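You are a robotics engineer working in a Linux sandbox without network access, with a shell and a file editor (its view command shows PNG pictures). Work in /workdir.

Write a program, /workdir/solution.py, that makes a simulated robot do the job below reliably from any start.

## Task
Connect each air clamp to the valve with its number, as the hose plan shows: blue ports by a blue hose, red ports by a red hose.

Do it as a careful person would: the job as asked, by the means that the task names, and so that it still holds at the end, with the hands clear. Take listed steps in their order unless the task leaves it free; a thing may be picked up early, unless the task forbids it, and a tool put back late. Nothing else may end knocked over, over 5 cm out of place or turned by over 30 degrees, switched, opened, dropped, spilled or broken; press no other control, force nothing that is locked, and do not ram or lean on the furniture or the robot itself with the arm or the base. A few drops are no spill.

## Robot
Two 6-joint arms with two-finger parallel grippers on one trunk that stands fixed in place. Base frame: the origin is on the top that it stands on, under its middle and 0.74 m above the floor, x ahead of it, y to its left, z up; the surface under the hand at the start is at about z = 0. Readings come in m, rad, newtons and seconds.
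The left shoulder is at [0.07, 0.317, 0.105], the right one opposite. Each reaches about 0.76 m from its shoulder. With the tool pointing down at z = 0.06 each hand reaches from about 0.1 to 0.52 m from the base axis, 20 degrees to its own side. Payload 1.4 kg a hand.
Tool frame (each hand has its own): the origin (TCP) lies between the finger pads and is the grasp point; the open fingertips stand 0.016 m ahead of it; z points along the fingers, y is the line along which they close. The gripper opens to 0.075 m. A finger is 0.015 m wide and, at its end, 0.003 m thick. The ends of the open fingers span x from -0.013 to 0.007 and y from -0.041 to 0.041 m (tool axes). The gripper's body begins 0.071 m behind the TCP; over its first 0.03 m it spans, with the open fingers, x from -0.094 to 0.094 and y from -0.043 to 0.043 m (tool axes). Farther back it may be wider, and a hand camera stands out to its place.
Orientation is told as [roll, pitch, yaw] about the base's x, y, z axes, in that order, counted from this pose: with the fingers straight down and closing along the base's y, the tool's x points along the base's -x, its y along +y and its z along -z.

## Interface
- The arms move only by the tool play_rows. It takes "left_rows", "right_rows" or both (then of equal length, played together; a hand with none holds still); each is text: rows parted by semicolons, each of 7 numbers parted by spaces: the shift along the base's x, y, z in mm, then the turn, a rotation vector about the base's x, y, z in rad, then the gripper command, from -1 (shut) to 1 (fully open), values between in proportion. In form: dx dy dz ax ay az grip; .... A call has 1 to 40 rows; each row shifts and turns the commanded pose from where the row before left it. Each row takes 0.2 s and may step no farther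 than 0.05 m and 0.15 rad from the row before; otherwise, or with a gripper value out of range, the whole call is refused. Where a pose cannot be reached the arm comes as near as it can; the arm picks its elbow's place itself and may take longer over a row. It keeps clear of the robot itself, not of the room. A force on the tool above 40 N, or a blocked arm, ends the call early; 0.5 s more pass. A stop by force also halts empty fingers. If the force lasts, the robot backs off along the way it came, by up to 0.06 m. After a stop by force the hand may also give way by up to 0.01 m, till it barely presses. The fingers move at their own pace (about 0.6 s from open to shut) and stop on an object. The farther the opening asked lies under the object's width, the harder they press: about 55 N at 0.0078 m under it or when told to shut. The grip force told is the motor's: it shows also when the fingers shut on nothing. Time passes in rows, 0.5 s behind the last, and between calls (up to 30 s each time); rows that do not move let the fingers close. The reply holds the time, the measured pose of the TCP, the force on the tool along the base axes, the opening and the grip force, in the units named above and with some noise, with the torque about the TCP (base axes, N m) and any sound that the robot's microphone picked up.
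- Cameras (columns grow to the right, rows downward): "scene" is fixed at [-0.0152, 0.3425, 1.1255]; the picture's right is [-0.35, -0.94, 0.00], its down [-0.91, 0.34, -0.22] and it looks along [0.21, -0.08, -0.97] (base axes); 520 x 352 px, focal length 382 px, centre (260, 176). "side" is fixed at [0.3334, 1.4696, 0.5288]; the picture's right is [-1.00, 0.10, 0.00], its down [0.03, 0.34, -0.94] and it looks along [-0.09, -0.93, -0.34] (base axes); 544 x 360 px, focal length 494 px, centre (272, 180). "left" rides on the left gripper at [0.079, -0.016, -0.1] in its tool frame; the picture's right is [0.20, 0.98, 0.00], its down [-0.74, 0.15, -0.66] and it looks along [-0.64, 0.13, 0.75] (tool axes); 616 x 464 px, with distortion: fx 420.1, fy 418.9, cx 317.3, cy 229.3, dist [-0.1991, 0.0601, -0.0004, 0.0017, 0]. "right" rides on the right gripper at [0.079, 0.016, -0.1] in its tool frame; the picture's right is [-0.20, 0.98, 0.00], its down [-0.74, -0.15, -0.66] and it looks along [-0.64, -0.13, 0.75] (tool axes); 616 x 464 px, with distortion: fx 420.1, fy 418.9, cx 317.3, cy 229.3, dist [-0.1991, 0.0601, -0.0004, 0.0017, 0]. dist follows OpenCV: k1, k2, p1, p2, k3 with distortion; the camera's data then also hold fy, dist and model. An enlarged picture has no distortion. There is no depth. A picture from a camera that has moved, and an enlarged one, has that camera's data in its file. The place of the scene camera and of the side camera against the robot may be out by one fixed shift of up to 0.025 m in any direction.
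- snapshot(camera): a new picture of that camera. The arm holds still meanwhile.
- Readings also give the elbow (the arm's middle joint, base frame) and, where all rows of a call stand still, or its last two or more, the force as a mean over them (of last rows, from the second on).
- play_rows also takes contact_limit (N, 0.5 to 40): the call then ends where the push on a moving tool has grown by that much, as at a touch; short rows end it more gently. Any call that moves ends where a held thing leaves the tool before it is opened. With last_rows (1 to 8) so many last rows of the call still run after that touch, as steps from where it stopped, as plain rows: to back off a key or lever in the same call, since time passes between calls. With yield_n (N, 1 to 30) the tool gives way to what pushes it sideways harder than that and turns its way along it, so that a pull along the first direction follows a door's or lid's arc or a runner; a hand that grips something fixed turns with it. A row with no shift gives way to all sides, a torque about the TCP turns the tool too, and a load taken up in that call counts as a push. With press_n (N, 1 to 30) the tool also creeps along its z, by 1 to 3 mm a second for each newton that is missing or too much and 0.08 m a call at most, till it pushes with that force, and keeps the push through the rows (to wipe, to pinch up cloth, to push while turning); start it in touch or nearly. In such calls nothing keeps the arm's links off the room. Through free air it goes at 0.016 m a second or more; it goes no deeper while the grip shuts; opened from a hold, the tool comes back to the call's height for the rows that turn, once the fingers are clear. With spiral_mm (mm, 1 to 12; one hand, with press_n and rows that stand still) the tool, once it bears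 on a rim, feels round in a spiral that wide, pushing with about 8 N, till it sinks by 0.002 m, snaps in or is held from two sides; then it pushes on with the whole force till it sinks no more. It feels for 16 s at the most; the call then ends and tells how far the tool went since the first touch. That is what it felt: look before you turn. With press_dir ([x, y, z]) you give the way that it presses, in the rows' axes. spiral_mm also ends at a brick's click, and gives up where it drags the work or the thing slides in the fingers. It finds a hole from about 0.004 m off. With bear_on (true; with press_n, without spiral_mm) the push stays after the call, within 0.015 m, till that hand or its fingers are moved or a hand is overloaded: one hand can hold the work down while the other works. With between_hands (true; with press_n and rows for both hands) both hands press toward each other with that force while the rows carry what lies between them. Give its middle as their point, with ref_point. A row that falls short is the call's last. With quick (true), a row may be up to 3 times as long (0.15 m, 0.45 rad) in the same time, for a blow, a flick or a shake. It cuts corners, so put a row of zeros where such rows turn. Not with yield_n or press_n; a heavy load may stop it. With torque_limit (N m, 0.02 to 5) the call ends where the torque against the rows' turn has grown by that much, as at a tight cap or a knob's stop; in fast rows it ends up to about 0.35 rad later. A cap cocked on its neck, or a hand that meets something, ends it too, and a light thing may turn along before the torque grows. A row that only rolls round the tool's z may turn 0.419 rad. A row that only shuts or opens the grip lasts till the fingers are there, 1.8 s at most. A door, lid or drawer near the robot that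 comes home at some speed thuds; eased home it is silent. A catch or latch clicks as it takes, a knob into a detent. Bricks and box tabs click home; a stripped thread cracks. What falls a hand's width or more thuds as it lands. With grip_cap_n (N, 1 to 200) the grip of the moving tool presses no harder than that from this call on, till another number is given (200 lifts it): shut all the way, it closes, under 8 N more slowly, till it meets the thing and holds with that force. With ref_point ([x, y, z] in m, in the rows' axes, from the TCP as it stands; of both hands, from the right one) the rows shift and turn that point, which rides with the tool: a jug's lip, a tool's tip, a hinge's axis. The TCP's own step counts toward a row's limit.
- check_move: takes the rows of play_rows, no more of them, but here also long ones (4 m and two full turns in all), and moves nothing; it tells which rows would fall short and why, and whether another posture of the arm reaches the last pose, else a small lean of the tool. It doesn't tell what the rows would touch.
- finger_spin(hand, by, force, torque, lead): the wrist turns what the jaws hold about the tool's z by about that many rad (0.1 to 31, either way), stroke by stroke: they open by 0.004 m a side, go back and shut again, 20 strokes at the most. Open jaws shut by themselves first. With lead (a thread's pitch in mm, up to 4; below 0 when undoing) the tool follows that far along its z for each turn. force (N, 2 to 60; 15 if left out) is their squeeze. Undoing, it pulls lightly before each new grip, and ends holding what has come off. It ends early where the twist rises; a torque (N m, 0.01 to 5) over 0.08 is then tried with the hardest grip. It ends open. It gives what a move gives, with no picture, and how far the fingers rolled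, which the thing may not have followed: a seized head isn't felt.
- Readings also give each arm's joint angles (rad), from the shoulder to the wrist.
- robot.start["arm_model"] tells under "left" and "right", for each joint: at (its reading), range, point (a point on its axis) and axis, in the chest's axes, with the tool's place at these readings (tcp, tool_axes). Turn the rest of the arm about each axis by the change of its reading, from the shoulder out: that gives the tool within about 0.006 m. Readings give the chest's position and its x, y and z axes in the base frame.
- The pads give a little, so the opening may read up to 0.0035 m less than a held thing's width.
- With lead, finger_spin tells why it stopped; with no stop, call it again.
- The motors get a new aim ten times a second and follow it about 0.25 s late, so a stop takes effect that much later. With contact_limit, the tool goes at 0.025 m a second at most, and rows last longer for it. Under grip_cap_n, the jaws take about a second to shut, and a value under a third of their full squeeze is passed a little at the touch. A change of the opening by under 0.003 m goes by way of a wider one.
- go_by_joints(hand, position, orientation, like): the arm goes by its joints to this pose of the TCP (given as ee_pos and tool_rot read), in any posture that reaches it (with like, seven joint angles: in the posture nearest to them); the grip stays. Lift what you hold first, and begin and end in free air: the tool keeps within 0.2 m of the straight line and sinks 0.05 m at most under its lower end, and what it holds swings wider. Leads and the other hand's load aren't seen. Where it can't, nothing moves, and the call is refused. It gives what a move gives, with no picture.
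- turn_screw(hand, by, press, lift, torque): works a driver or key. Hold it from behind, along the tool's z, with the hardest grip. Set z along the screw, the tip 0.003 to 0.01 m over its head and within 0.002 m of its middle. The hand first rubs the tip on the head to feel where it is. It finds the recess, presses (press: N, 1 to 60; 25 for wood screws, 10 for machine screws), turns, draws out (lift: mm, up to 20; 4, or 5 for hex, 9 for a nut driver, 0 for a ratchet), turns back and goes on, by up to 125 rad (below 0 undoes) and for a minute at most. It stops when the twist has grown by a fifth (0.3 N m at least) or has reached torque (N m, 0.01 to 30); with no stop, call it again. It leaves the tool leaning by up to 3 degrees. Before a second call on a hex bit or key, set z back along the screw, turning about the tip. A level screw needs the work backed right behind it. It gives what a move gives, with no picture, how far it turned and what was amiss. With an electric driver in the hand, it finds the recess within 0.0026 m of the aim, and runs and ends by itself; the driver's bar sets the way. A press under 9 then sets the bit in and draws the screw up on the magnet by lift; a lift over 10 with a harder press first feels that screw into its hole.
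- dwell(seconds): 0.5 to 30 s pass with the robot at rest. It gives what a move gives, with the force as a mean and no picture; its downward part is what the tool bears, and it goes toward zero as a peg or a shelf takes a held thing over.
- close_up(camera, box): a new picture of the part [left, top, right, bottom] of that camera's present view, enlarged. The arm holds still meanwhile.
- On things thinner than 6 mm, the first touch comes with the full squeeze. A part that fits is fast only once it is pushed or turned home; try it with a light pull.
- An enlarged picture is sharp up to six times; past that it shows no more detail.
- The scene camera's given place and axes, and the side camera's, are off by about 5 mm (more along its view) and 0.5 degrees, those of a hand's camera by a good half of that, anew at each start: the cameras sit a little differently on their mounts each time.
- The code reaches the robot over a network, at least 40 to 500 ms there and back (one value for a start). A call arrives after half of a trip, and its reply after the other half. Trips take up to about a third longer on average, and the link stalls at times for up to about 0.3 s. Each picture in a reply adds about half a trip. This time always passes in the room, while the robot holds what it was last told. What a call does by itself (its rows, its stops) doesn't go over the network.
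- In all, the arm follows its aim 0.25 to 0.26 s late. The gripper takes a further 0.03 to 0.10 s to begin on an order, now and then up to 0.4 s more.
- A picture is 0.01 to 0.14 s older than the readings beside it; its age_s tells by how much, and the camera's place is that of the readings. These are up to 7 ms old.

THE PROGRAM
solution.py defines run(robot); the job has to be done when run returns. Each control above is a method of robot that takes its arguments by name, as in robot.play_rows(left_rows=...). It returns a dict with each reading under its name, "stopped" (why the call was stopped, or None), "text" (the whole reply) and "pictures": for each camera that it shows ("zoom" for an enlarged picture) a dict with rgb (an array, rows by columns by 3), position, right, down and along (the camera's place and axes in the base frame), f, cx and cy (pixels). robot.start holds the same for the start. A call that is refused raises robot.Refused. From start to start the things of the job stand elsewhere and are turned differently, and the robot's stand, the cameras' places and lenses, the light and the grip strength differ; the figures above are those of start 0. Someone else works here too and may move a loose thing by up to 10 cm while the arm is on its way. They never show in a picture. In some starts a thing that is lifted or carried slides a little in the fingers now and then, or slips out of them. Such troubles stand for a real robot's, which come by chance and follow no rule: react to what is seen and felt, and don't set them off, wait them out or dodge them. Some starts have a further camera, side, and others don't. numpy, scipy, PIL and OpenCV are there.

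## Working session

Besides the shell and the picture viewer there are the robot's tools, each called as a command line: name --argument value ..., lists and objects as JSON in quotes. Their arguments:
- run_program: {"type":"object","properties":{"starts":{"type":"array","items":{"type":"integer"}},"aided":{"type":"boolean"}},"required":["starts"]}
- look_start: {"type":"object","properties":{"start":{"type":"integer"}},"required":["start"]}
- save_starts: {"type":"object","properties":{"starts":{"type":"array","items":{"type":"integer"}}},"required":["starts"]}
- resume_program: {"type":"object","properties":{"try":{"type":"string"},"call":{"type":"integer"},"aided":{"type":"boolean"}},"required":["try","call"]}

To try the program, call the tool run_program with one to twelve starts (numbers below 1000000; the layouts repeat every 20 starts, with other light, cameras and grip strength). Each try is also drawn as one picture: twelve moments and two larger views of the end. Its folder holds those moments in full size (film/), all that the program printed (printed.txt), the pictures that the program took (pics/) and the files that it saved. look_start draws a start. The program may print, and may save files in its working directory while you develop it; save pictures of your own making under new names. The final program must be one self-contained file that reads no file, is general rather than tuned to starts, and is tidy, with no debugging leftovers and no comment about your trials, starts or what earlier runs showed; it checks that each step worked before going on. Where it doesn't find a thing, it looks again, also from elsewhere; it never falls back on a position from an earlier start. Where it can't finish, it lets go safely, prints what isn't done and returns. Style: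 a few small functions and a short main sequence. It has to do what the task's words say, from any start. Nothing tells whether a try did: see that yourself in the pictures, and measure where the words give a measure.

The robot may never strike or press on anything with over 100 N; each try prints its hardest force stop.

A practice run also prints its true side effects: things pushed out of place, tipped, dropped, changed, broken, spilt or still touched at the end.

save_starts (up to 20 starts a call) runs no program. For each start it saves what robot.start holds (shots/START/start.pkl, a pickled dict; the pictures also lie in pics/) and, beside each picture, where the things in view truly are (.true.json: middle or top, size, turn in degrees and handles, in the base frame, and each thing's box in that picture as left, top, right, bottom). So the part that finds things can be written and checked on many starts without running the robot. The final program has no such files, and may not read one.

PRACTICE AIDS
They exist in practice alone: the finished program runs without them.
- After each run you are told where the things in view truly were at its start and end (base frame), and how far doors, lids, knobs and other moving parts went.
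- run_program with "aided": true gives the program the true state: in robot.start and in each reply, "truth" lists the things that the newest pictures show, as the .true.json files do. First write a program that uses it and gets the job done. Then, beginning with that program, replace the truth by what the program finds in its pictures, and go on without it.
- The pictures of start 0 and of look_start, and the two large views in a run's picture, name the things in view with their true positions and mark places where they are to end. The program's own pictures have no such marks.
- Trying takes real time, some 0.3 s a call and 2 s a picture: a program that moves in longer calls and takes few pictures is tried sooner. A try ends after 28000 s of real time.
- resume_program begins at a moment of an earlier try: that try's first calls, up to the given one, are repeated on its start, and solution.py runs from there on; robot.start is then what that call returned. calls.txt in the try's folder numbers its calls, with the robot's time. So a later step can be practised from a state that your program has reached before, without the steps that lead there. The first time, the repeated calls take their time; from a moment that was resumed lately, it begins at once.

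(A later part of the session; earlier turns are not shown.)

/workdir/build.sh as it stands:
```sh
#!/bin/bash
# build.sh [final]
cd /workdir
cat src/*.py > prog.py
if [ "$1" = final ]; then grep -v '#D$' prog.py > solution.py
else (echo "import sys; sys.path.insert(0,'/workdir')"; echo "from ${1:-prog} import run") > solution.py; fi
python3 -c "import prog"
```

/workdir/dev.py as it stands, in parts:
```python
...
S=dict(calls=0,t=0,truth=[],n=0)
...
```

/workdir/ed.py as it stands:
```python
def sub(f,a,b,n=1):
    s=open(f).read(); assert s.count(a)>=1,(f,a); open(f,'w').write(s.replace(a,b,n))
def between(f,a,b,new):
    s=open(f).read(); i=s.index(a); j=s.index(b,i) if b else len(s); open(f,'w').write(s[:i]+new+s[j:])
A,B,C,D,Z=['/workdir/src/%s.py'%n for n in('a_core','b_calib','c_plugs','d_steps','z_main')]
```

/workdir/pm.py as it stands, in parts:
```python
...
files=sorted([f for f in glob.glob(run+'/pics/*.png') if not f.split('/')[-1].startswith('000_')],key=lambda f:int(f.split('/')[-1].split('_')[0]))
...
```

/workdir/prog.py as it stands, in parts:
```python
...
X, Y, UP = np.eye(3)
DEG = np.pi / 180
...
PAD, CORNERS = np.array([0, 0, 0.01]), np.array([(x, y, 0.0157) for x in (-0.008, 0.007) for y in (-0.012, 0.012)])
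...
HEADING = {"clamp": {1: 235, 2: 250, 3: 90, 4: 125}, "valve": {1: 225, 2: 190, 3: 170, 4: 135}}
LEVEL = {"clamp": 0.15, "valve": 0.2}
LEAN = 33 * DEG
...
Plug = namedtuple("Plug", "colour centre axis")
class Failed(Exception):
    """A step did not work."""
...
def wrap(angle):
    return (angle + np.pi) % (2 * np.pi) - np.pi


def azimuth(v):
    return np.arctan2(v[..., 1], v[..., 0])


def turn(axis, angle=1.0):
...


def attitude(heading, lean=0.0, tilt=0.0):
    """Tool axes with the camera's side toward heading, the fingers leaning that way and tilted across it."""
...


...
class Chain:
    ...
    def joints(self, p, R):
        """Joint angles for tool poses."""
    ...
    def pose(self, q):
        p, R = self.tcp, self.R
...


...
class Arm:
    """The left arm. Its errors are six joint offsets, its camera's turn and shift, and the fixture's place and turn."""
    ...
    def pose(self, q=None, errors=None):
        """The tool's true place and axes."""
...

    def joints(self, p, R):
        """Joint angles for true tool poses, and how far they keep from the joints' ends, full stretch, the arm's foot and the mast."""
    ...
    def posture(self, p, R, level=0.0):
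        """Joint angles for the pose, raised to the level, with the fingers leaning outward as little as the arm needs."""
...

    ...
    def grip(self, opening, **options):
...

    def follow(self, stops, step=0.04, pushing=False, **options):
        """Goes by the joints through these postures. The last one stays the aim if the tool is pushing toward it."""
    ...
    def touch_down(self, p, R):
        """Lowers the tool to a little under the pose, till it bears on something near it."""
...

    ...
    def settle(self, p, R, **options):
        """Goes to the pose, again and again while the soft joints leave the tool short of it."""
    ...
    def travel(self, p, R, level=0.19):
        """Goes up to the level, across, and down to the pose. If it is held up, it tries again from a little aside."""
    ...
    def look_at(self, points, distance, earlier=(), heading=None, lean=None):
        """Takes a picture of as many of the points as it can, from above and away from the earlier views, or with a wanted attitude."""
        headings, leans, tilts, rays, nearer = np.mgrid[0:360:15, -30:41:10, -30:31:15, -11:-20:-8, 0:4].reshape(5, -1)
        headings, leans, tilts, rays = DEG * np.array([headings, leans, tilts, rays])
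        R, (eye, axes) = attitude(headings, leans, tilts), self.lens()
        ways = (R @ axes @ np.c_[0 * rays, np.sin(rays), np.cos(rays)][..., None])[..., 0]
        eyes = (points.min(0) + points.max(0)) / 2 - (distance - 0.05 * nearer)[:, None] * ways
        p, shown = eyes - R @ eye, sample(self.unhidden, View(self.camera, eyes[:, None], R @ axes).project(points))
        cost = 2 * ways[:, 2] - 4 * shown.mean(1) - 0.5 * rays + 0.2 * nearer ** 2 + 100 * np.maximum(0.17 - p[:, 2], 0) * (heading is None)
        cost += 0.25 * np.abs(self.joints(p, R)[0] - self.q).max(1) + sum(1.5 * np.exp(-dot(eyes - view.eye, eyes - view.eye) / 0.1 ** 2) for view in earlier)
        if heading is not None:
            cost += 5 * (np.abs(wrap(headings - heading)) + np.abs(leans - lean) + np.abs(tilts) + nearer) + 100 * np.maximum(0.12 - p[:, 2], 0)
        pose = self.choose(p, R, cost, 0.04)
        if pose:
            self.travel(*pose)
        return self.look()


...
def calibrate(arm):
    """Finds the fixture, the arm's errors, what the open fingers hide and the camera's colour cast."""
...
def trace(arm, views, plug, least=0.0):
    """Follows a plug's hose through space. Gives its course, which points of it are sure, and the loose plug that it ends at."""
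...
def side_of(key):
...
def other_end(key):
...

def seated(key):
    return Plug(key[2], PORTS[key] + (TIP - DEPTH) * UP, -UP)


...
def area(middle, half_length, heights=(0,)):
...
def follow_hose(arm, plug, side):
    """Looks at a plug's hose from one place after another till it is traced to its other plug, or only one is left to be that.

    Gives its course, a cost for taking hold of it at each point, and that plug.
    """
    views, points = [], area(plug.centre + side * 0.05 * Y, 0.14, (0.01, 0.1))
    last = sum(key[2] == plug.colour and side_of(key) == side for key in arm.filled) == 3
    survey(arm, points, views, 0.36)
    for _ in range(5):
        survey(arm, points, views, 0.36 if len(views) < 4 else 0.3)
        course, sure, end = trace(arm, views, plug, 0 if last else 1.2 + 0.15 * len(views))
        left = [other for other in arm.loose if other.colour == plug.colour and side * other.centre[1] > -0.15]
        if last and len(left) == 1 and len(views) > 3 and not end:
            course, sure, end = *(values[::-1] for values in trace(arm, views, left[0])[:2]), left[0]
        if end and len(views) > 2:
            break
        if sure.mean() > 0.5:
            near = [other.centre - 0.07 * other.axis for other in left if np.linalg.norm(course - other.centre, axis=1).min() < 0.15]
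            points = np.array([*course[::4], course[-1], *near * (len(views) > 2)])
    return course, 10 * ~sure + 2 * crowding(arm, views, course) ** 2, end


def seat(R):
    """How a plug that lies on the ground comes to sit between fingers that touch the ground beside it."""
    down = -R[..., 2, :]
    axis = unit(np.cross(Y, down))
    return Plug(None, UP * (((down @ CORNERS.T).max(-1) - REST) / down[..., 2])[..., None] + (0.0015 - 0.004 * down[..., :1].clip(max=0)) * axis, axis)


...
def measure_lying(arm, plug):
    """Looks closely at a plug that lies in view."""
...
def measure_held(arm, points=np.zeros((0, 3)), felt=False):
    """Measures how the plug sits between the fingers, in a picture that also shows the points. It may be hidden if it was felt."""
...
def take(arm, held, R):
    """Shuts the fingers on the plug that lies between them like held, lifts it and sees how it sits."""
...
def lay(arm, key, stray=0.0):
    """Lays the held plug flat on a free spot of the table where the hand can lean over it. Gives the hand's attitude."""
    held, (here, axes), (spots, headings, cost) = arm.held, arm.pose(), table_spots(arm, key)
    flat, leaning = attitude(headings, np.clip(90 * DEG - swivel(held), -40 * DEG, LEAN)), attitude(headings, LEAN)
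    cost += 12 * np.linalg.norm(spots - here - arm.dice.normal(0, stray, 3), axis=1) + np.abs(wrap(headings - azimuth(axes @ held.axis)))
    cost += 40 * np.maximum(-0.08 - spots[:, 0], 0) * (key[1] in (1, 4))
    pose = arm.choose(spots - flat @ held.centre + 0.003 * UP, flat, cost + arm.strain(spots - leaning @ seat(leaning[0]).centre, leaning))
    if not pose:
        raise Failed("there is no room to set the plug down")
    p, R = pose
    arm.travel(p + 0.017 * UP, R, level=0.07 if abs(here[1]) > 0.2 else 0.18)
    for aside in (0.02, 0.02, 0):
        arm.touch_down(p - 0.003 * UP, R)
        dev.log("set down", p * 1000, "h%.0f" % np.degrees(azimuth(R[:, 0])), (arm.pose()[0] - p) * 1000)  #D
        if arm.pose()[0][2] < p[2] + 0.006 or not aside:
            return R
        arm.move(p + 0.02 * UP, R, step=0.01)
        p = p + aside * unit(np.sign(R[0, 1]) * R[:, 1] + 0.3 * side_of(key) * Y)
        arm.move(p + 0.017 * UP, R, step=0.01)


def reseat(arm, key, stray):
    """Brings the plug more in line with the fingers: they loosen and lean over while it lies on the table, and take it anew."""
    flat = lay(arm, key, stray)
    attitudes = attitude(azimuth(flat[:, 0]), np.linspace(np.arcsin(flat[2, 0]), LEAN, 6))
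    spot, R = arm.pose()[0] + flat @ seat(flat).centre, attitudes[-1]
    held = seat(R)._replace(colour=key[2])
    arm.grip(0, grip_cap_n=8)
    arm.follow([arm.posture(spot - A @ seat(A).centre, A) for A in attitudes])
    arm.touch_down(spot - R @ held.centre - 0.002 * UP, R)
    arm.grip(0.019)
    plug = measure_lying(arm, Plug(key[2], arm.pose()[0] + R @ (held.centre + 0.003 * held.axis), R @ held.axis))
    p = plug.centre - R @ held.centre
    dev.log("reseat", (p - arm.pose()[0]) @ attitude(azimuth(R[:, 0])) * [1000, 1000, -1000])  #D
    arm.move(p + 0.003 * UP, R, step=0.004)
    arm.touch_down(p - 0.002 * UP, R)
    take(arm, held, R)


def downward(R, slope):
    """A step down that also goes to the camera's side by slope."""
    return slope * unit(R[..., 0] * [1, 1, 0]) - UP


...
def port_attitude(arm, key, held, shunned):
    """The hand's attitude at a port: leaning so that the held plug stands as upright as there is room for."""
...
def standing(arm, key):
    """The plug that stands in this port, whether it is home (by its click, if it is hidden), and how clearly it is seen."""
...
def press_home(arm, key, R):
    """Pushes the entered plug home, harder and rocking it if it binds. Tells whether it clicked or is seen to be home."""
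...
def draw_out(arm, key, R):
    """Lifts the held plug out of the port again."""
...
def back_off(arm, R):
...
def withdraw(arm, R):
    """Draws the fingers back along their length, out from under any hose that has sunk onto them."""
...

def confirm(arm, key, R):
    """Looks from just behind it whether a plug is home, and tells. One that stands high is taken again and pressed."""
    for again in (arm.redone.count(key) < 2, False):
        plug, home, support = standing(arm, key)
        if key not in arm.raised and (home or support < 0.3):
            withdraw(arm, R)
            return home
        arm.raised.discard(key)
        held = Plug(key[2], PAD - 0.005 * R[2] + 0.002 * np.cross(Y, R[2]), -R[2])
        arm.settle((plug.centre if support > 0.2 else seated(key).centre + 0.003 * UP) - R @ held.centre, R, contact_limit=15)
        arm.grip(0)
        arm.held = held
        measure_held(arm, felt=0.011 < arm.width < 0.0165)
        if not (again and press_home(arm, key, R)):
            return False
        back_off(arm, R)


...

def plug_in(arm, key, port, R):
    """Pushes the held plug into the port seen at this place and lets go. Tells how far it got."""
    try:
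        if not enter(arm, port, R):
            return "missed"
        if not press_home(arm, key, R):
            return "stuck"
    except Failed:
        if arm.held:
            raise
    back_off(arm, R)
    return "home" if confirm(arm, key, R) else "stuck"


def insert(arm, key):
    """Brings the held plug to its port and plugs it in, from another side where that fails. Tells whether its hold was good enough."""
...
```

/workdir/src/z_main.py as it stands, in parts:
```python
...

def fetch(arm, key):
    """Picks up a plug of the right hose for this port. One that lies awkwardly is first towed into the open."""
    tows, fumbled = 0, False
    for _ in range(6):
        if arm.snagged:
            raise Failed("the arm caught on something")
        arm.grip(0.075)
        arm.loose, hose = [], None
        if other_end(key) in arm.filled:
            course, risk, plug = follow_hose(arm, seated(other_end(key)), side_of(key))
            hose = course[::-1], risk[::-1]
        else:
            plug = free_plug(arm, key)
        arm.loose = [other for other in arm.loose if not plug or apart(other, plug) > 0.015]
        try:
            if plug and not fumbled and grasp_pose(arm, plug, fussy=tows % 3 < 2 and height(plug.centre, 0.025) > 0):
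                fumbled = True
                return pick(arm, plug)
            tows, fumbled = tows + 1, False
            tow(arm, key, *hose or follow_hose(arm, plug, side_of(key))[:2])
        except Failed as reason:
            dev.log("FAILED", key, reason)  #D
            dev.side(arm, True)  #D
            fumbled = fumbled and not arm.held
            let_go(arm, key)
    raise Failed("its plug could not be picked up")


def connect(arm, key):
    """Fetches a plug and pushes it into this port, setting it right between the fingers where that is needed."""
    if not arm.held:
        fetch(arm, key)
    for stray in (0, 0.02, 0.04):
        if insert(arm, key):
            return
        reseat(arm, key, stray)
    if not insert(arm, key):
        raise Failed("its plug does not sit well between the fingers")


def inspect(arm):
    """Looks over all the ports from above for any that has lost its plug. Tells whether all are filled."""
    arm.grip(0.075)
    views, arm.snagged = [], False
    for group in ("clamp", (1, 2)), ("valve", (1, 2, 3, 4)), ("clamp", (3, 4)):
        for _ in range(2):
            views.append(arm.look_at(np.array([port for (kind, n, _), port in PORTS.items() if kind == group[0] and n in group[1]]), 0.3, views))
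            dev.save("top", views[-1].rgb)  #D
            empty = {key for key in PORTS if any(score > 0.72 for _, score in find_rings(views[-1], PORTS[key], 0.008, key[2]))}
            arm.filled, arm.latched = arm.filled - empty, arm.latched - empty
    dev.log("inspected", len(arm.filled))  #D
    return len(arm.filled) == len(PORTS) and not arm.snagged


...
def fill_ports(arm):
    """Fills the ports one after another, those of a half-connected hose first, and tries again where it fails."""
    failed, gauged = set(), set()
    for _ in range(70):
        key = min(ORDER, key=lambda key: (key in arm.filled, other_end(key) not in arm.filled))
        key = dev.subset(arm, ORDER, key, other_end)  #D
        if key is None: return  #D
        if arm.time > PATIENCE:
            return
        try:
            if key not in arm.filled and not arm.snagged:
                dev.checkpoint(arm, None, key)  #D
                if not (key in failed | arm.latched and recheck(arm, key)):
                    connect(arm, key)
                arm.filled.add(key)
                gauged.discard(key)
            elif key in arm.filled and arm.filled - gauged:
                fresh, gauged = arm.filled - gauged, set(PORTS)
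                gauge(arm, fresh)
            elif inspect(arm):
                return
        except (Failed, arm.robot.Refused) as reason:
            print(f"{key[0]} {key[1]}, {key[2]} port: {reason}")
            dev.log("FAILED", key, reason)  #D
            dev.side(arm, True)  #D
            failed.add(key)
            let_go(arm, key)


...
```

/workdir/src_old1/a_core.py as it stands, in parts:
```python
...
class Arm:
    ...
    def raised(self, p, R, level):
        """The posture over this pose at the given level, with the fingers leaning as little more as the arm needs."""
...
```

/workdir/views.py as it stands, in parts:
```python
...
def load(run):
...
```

View /workdir/tmp/a.jpg

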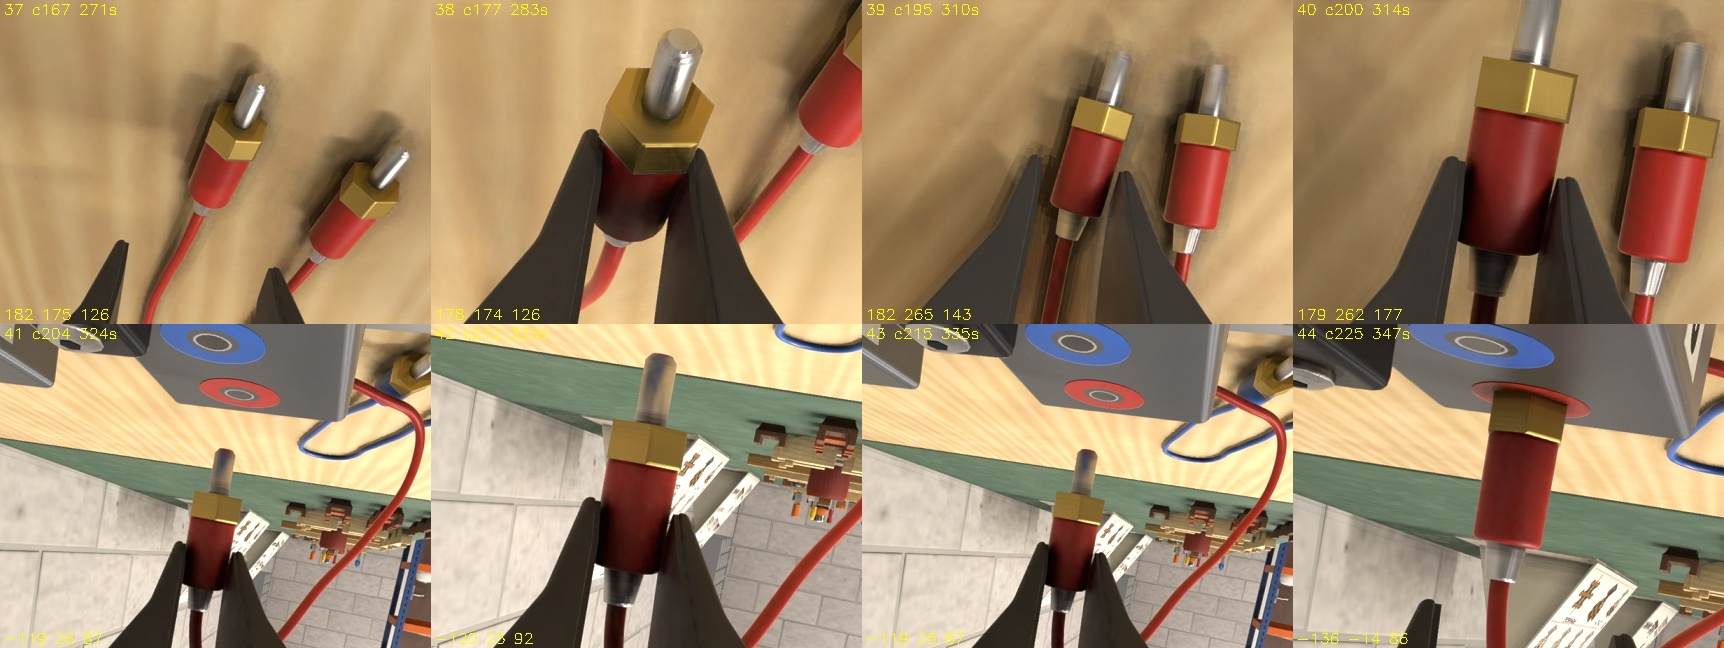

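```bash
cd /workdir && python3 - <<'E'
t=[l.split() for l in open('/workdir/runs/048_start278/calls.txt')]; n=0
for a,b in zip(t,t[1:]):
    if b[3][0]=='p': print('%.1f'%(float(b[1])-float(a[1])),end=' ')
    else: print('%s%d'%('S' if b[3][0]=='s' else 'z',n),end=' '); n+=1
E
cat > tmp/probe.py <<'E'
def run(robot):
    print([l for l in robot.start["text"].split("\n") if l.startswith(("stop", "left_ee", "left_force"))])
    import os; os.path.exists("/workdir/none") or 1/0
E
```

```text
S0 8.1 S1 3.4 S2 3.0 S3 3.0 S4 3.3 S5 1.6 2.8 S6 6.5 z7 1.4 1.3 1.0 1.7 1.2 1.3 z8 4.3 1.8 0.9 z9 1.3 1.4 1.9 1.3 0.9 2.6 1.4 1.5 z10 2.1 1.3 1.6 1.4 z11 2.1 1.3 5.1 S12 3.0 S13 2.5 S14 6.2 z15 1.4 1.5 1.7 1.1 1.3 z16 6.4 1.7 0.9 z17 1.2 0.9 0.9 1.0 1.5 2.3 1.5 0.9 2.5 1.4 1.7 z18 2.5 1.6 1.1 1.3 z19 2.2 1.3 5.0 S20 4.2 z21 1.5 1.4 0.9 1.9 1.1 1.1 z22 2.4 2.0 1.4 2.1 1.2 1.1 z23 1.2 1.3 1.1 1.3 z24 5.8 1.7 z25 1.4 1.0 1.3 1.7 1.3 1.4 2.3 1.4 1.5 z26 2.2 1.4 1.5 1.3 z27 2.0 1.3 3.2 S28 3.5 S29 2.9 S30 6.4 z31 1.4 1.7 0.9 1.8 1.1 1.3 z32 5.6 1.7 0.9 z33 1.2 0.9 0.9 1.0 1.2 2.2 1.7 0.9 2.5 1.4 1.6 z34 2.6 1.7 1.7 2.0 1.4 z35 2.1 1.3 3.9 S36 3.4 z37 1.4 1.6 0.9 0.9 0.9 2.1 1.1 1.1 1.3 z38 2.8 1.4 1.3 1.3 1.1 1.7 1.5 1.4 1.6 1.1 1.3 1.2 2.1 1.4 3.1 1.4 1.1 z39 1.2 1.2 1.1 1.1 z40 6.9 1.8 1.0 z41 1.2 0.9 1.3 1.5 1.1 0.9 1.3 z42 1.2 1.0 z43 1.2 0.9 1.3 1.5 1.3 1.9 1.1 1.1 1.3 z44 1.1 1.4 3.2 S45 3.5 S46 2.3 S47 5.7 z48 3.6 z49 1.3 2.2 0.9 1.9 1.1 1.3 z50 7.7 1.8 0.9 0.9 z51 1.2 0.9 0.9 1.1 1.3 2.5 1.5 2.9 1.5 1.1 1.4 z52 2.3 1.3 5.3 S53 4.4 z54 1.4 1.5 1.9 1.1 1.3 z55 5.2 1.7 0.9 z56 1.4 1.3 1.5 1.1 1.4 2.0 1.0 1.3 z57 1.8 1.1 1.8 1.3 z58 1.2 1.3 4.2 S59 3.6 S60 4.3 S61 7.1 z62 1.4 1.5 0.9 0.9 1.9 1.1 1.3 z63 7.6 1.7 0.9 1.0 z64 1.2 0.9 1.3 2.5 1.6 2.7 1.5 1.1 1.3 z65 2.1 1.3 4.1 S66 6.6 z67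 1.4 1.3 0.9 1.9 1.1 1.4 z68 2.6 1.7 1.3 1.5 1.4 1.9 1.4 1.5 1.1 z69 1.4 1.4 1.1 1.3 z70 5.8 1.8 0.9 1.0 z71 1.2 0.9 1.3 1.9 1.3 2.3 1.3 1.1 1.4 z72 2.1 1.3 4.7 S73 2.4 S74 2.5 S75 6.4 z76 1.4 1.5 1.0 0.9 1.8 1.1 1.3 z77 2.4 1.9 1.3 1.3 1.4 2.0 1.2 1.6 z78 1.3 1.2 1.2 1.3 1.2 z79 6.6 1.7 0.9 z80 1.2 0.9 0.9 0.9 1.3 2.3 1.7 1.2 1.3 z81 1.4 1.0 z82 1.2 1.3 2.3 1.3 3.0 1.7 1.9 z83 1.4 1.3 z84 6.8 2.0 1.4 2.0 1.2 1.3 z85 1.8 1.3 1.2 1.3 z86 7.0 1.7 0.9 0.9 z87 1.2 1.5 2.3 1.6 2.7 1.5 1.1 1.3 z88 2.2 1.3 4.7 S89 4.4 z90 1.4 1.3 1.9 1.1 1.3 z91 2.8 1.8 1.3 1.4 1.4 2.9 1.5 1.4 z92 1.7 1.2 1.5 1.5 1.1 1.4 z93 5.6 1.7 0.9 z94 1.2 0.9 1.0 1.3 2.1 1.3 2.7 1.5 1.1 1.3 z95 2.4 1.3 4.7 S96 3.8 S97 5.5 S98 8.4 z99 1.7 1.4 2.0 1.1 1.3 z100 7.6 1.7 0.9 z101 1.1 1.3 2.3 1.7 1.4 3.1 0.9 1.9 z102 2.6 1.5 1.1 1.3 z103 2.2 1.1 4.3 S104 6.3 z105 1.4 1.3 1.2 0.9 2.1 1.2 1.1 1.3 z106 3.1 1.9 1.2 1.4 1.4 2.9 1.4 1.6 z107 1.4 1.5 1.4 1.2 1.1 1.3 z108 5.2 1.7 0.9 z109 1.2 1.0 1.3 1.8 1.3 1.4 2.2 1.4 1.3 z110 2.2 1.3 1.1 1.3 z111 1.8 1.3 5.0 S112 7.3 S113 3.0 S114 8.9 z115 1.2 2.3 0.9 0.9 1.9 1.5 1.2 0.9 1.2 1.3 z116 7.6 1.7 0.9 0.9 z117 1.2 0.9 1.3 2.5 1.5 2.9 1.8 1.1 1.3 z118 2.1 1.3 4.3 S119 5.9 z120 1.4 1.3 0.9 0.9 0.9 2.0 1.1 1.3 z121 4.5 1.7 1.1 z122 1.2 0.9 1.3 1.5 1.1 1.9 1.1 1.2 1.3 z123 1.7 1.3 5.3 S124 2.4 S125 3.5 S126 5.6 z127 1.5 1.3 0.9 1.0 1.8 1.0 1.1 1.3 z128 7.2 1.7 0.9 0.9 0.9 z129 1.1 1.0 0.9 1.3 2.5 1.7 1.4 2.9 1.4 1.9 z130 2.8 1.7 1.1 1.3 z131 1.9 1.1 2.9 S132 z133 z134 z135 z136 2.4 S137 z138 z139 z140 z141 2.2 S142 z143 z144 z145 z146 3.6 S147 z148 3.6 S149 z150 z151 z152 z153 1.1 2.3 S154 3.1 S155 2.3 S156 2.5 S157 3.1 S158 1.9 S159 1.1 1.1 
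```

```bash
cd /workdir && cat > solution.py <<'E'
def run(robot):
    print([l for l in robot.start["text"].split("\n") if l.startswith(("stop", "left_ee", "left_force"))])
E
cat > off.py <<'E'
# offline harness for runs of the final build: rebuilds the calibration and the views from pics/
import glob,json,pickle,cv2,numpy as np,dev
from prog import *
dev.S['offline']=True; dev.log=lambda *a:None; dev.save=lambda *a:None; dev.dump=lambda *a:None
START=pickle.load(open(sorted(glob.glob('shots/*/start.pkl'))[0],'rb'))
def pic(f):
    j=json.load(open(f[:-3]+'json')); j={k:np.array(v) if isinstance(v,list) else v for k,v in j.items()}; j['rgb']=cv2.imread(f)[:,:,::-1].copy(); return j
class Run:
    def __init__(s,name):
        s.run='runs/'+name; s.files=sorted([f for f in glob.glob(s.run+'/pics/*.png') if '/000_' not in f],key=lambda f:int(f.split('/')[-1].split('_')[0]))
        class R: start=START
        s.arm=arm=Arm(R); first=pic(s.run+'/pics/000_left.png'); arm.camera=first; s.i=0
        arm.look_at=lambda *a,**k:s.next()
        calibrate(arm)
    def next(s):
        s.i+=1; return s.view(s.i-1)
    def view(s,i):
        arm=s.arm; P=pic(s.files[i]); A=Rotation.from_matrix(np.stack([P[k] for k in('right','down','along')],1)).as_matrix()
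        R=A@arm.mount[1].T; arm.q=arm.chain.joints(P['position']-R@arm.mount[0],R)
        return arm.view(dict(P,rgb=cv2.GaussianBlur(P['rgb']*arm.gain,(0,0),0.8 if 'zoom' in s.files[i] else 0.4)))
    def survey(s,I):
        arm=s.arm; arm.loose=[]; views=[]
        for i in I:
            s.i=i; survey(arm,np.array([[0,0.2*s.side,0]]),views,0)
        return views
if __name__=='__main__':
    r=Run('048_start279'); print(np.degrees(r.arm.errors[:9]),r.arm.errors[9:])
E
python3 off.py; python3 pm.py 048_start279 139 186 8 0.38
```

```text
[ 0.   -0.08 -0.01  0.49  0.14  0.59  0.   -0.45 -0.14] [ 0.    0.    0.01  0.35  0.25  0.   -0.01]
217 217
```

resume_program --try "048_start278" --call 195

```text
start 278: the program ran to its end; ended at 310 s after 0 calls; force stops 0; side effects: air plug redb is still touched; picture: runs/049_start278/film.png
truly, at the start (base frame, m): blue clamp hose middle [0.23, 0.606, 0.003]; blue hose plug middle [0.178, 0.504, 0.007], turned 163.0 degrees; blue hose plug middle [0.216, 0.492, 0.007], turned 163.0 degrees; red clamp hose middle [0.332, 0.628, 0.003]; red hose plug middle [0.304, 0.517, 0.007], turned 176.0 degrees; red hose plug middle [0.344, 0.514, 0.007], turned 176.0 degrees; blue clamp hose middle [0.41, 0.637, 0.003]; blue hose plug middle [0.394, 0.524, 0.007], turned -178.0 degrees; blue hose plug middle [0.434, 0.525, 0.007], turned -178.0 degrees; red clamp hose middle [0.562, 0.639, 0.003]; red hose plug middle [0.512, 0.536, 0.007], turned 164.0 degrees; red hose plug middle [0.551, 0.525, 0.007], turned 164.0 degrees; blue clamp hose middle [0.166, -0.025, 0.003]; blue hose plug middle [0.11, 0.075, 0.007], turned 19.0 degrees; blue hose plug middle [0.148, 0.088, 0.007], turned 19.0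 degrees; red clamp hose middle [0.29, -0.146, 0.003]
truly, at the end (base frame, m): blue clamp hose middle [0.23, 0.606, 0.003]; blue hose plug middle [0.178, 0.504, 0.007], turned 163.0 degrees; blue hose plug middle [0.216, 0.492, 0.007], turned 163.0 degrees; red clamp hose middle [0.467, 0.411, 0.075]; red hose plug middle [0.499, 0.346, 0.055], turned 7.0 degrees; red hose plug middle [0.365, 0.41, 0.055], turned 88.0 degrees; blue clamp hose middle [0.443, 0.413, 0.107]; blue hose plug middle [0.465, 0.346, 0.055], turned 9.0 degrees; blue hose plug middle [0.365, 0.377, 0.055], turned 88.0 degrees; red clamp hose middle [0.46, 0.603, 0.004]; red hose plug middle [0.505, 0.498, 0.007], turned -149.0 degrees; red hose plug middle [0.528, 0.513, 0.008], turned -150.0 degrees; blue clamp hose middle [0.166, -0.025, 0.003]; blue hose plug middle [0.11, 0.075, 0.007], turned 19.0 degrees; blue hose plug middle [0.148, 0.088, 0.007], turned 19.0 degrees; red clamp hose middle [0.29, -0.146, 0.003]
[]
```

View /workdir/tmp/a.jpg

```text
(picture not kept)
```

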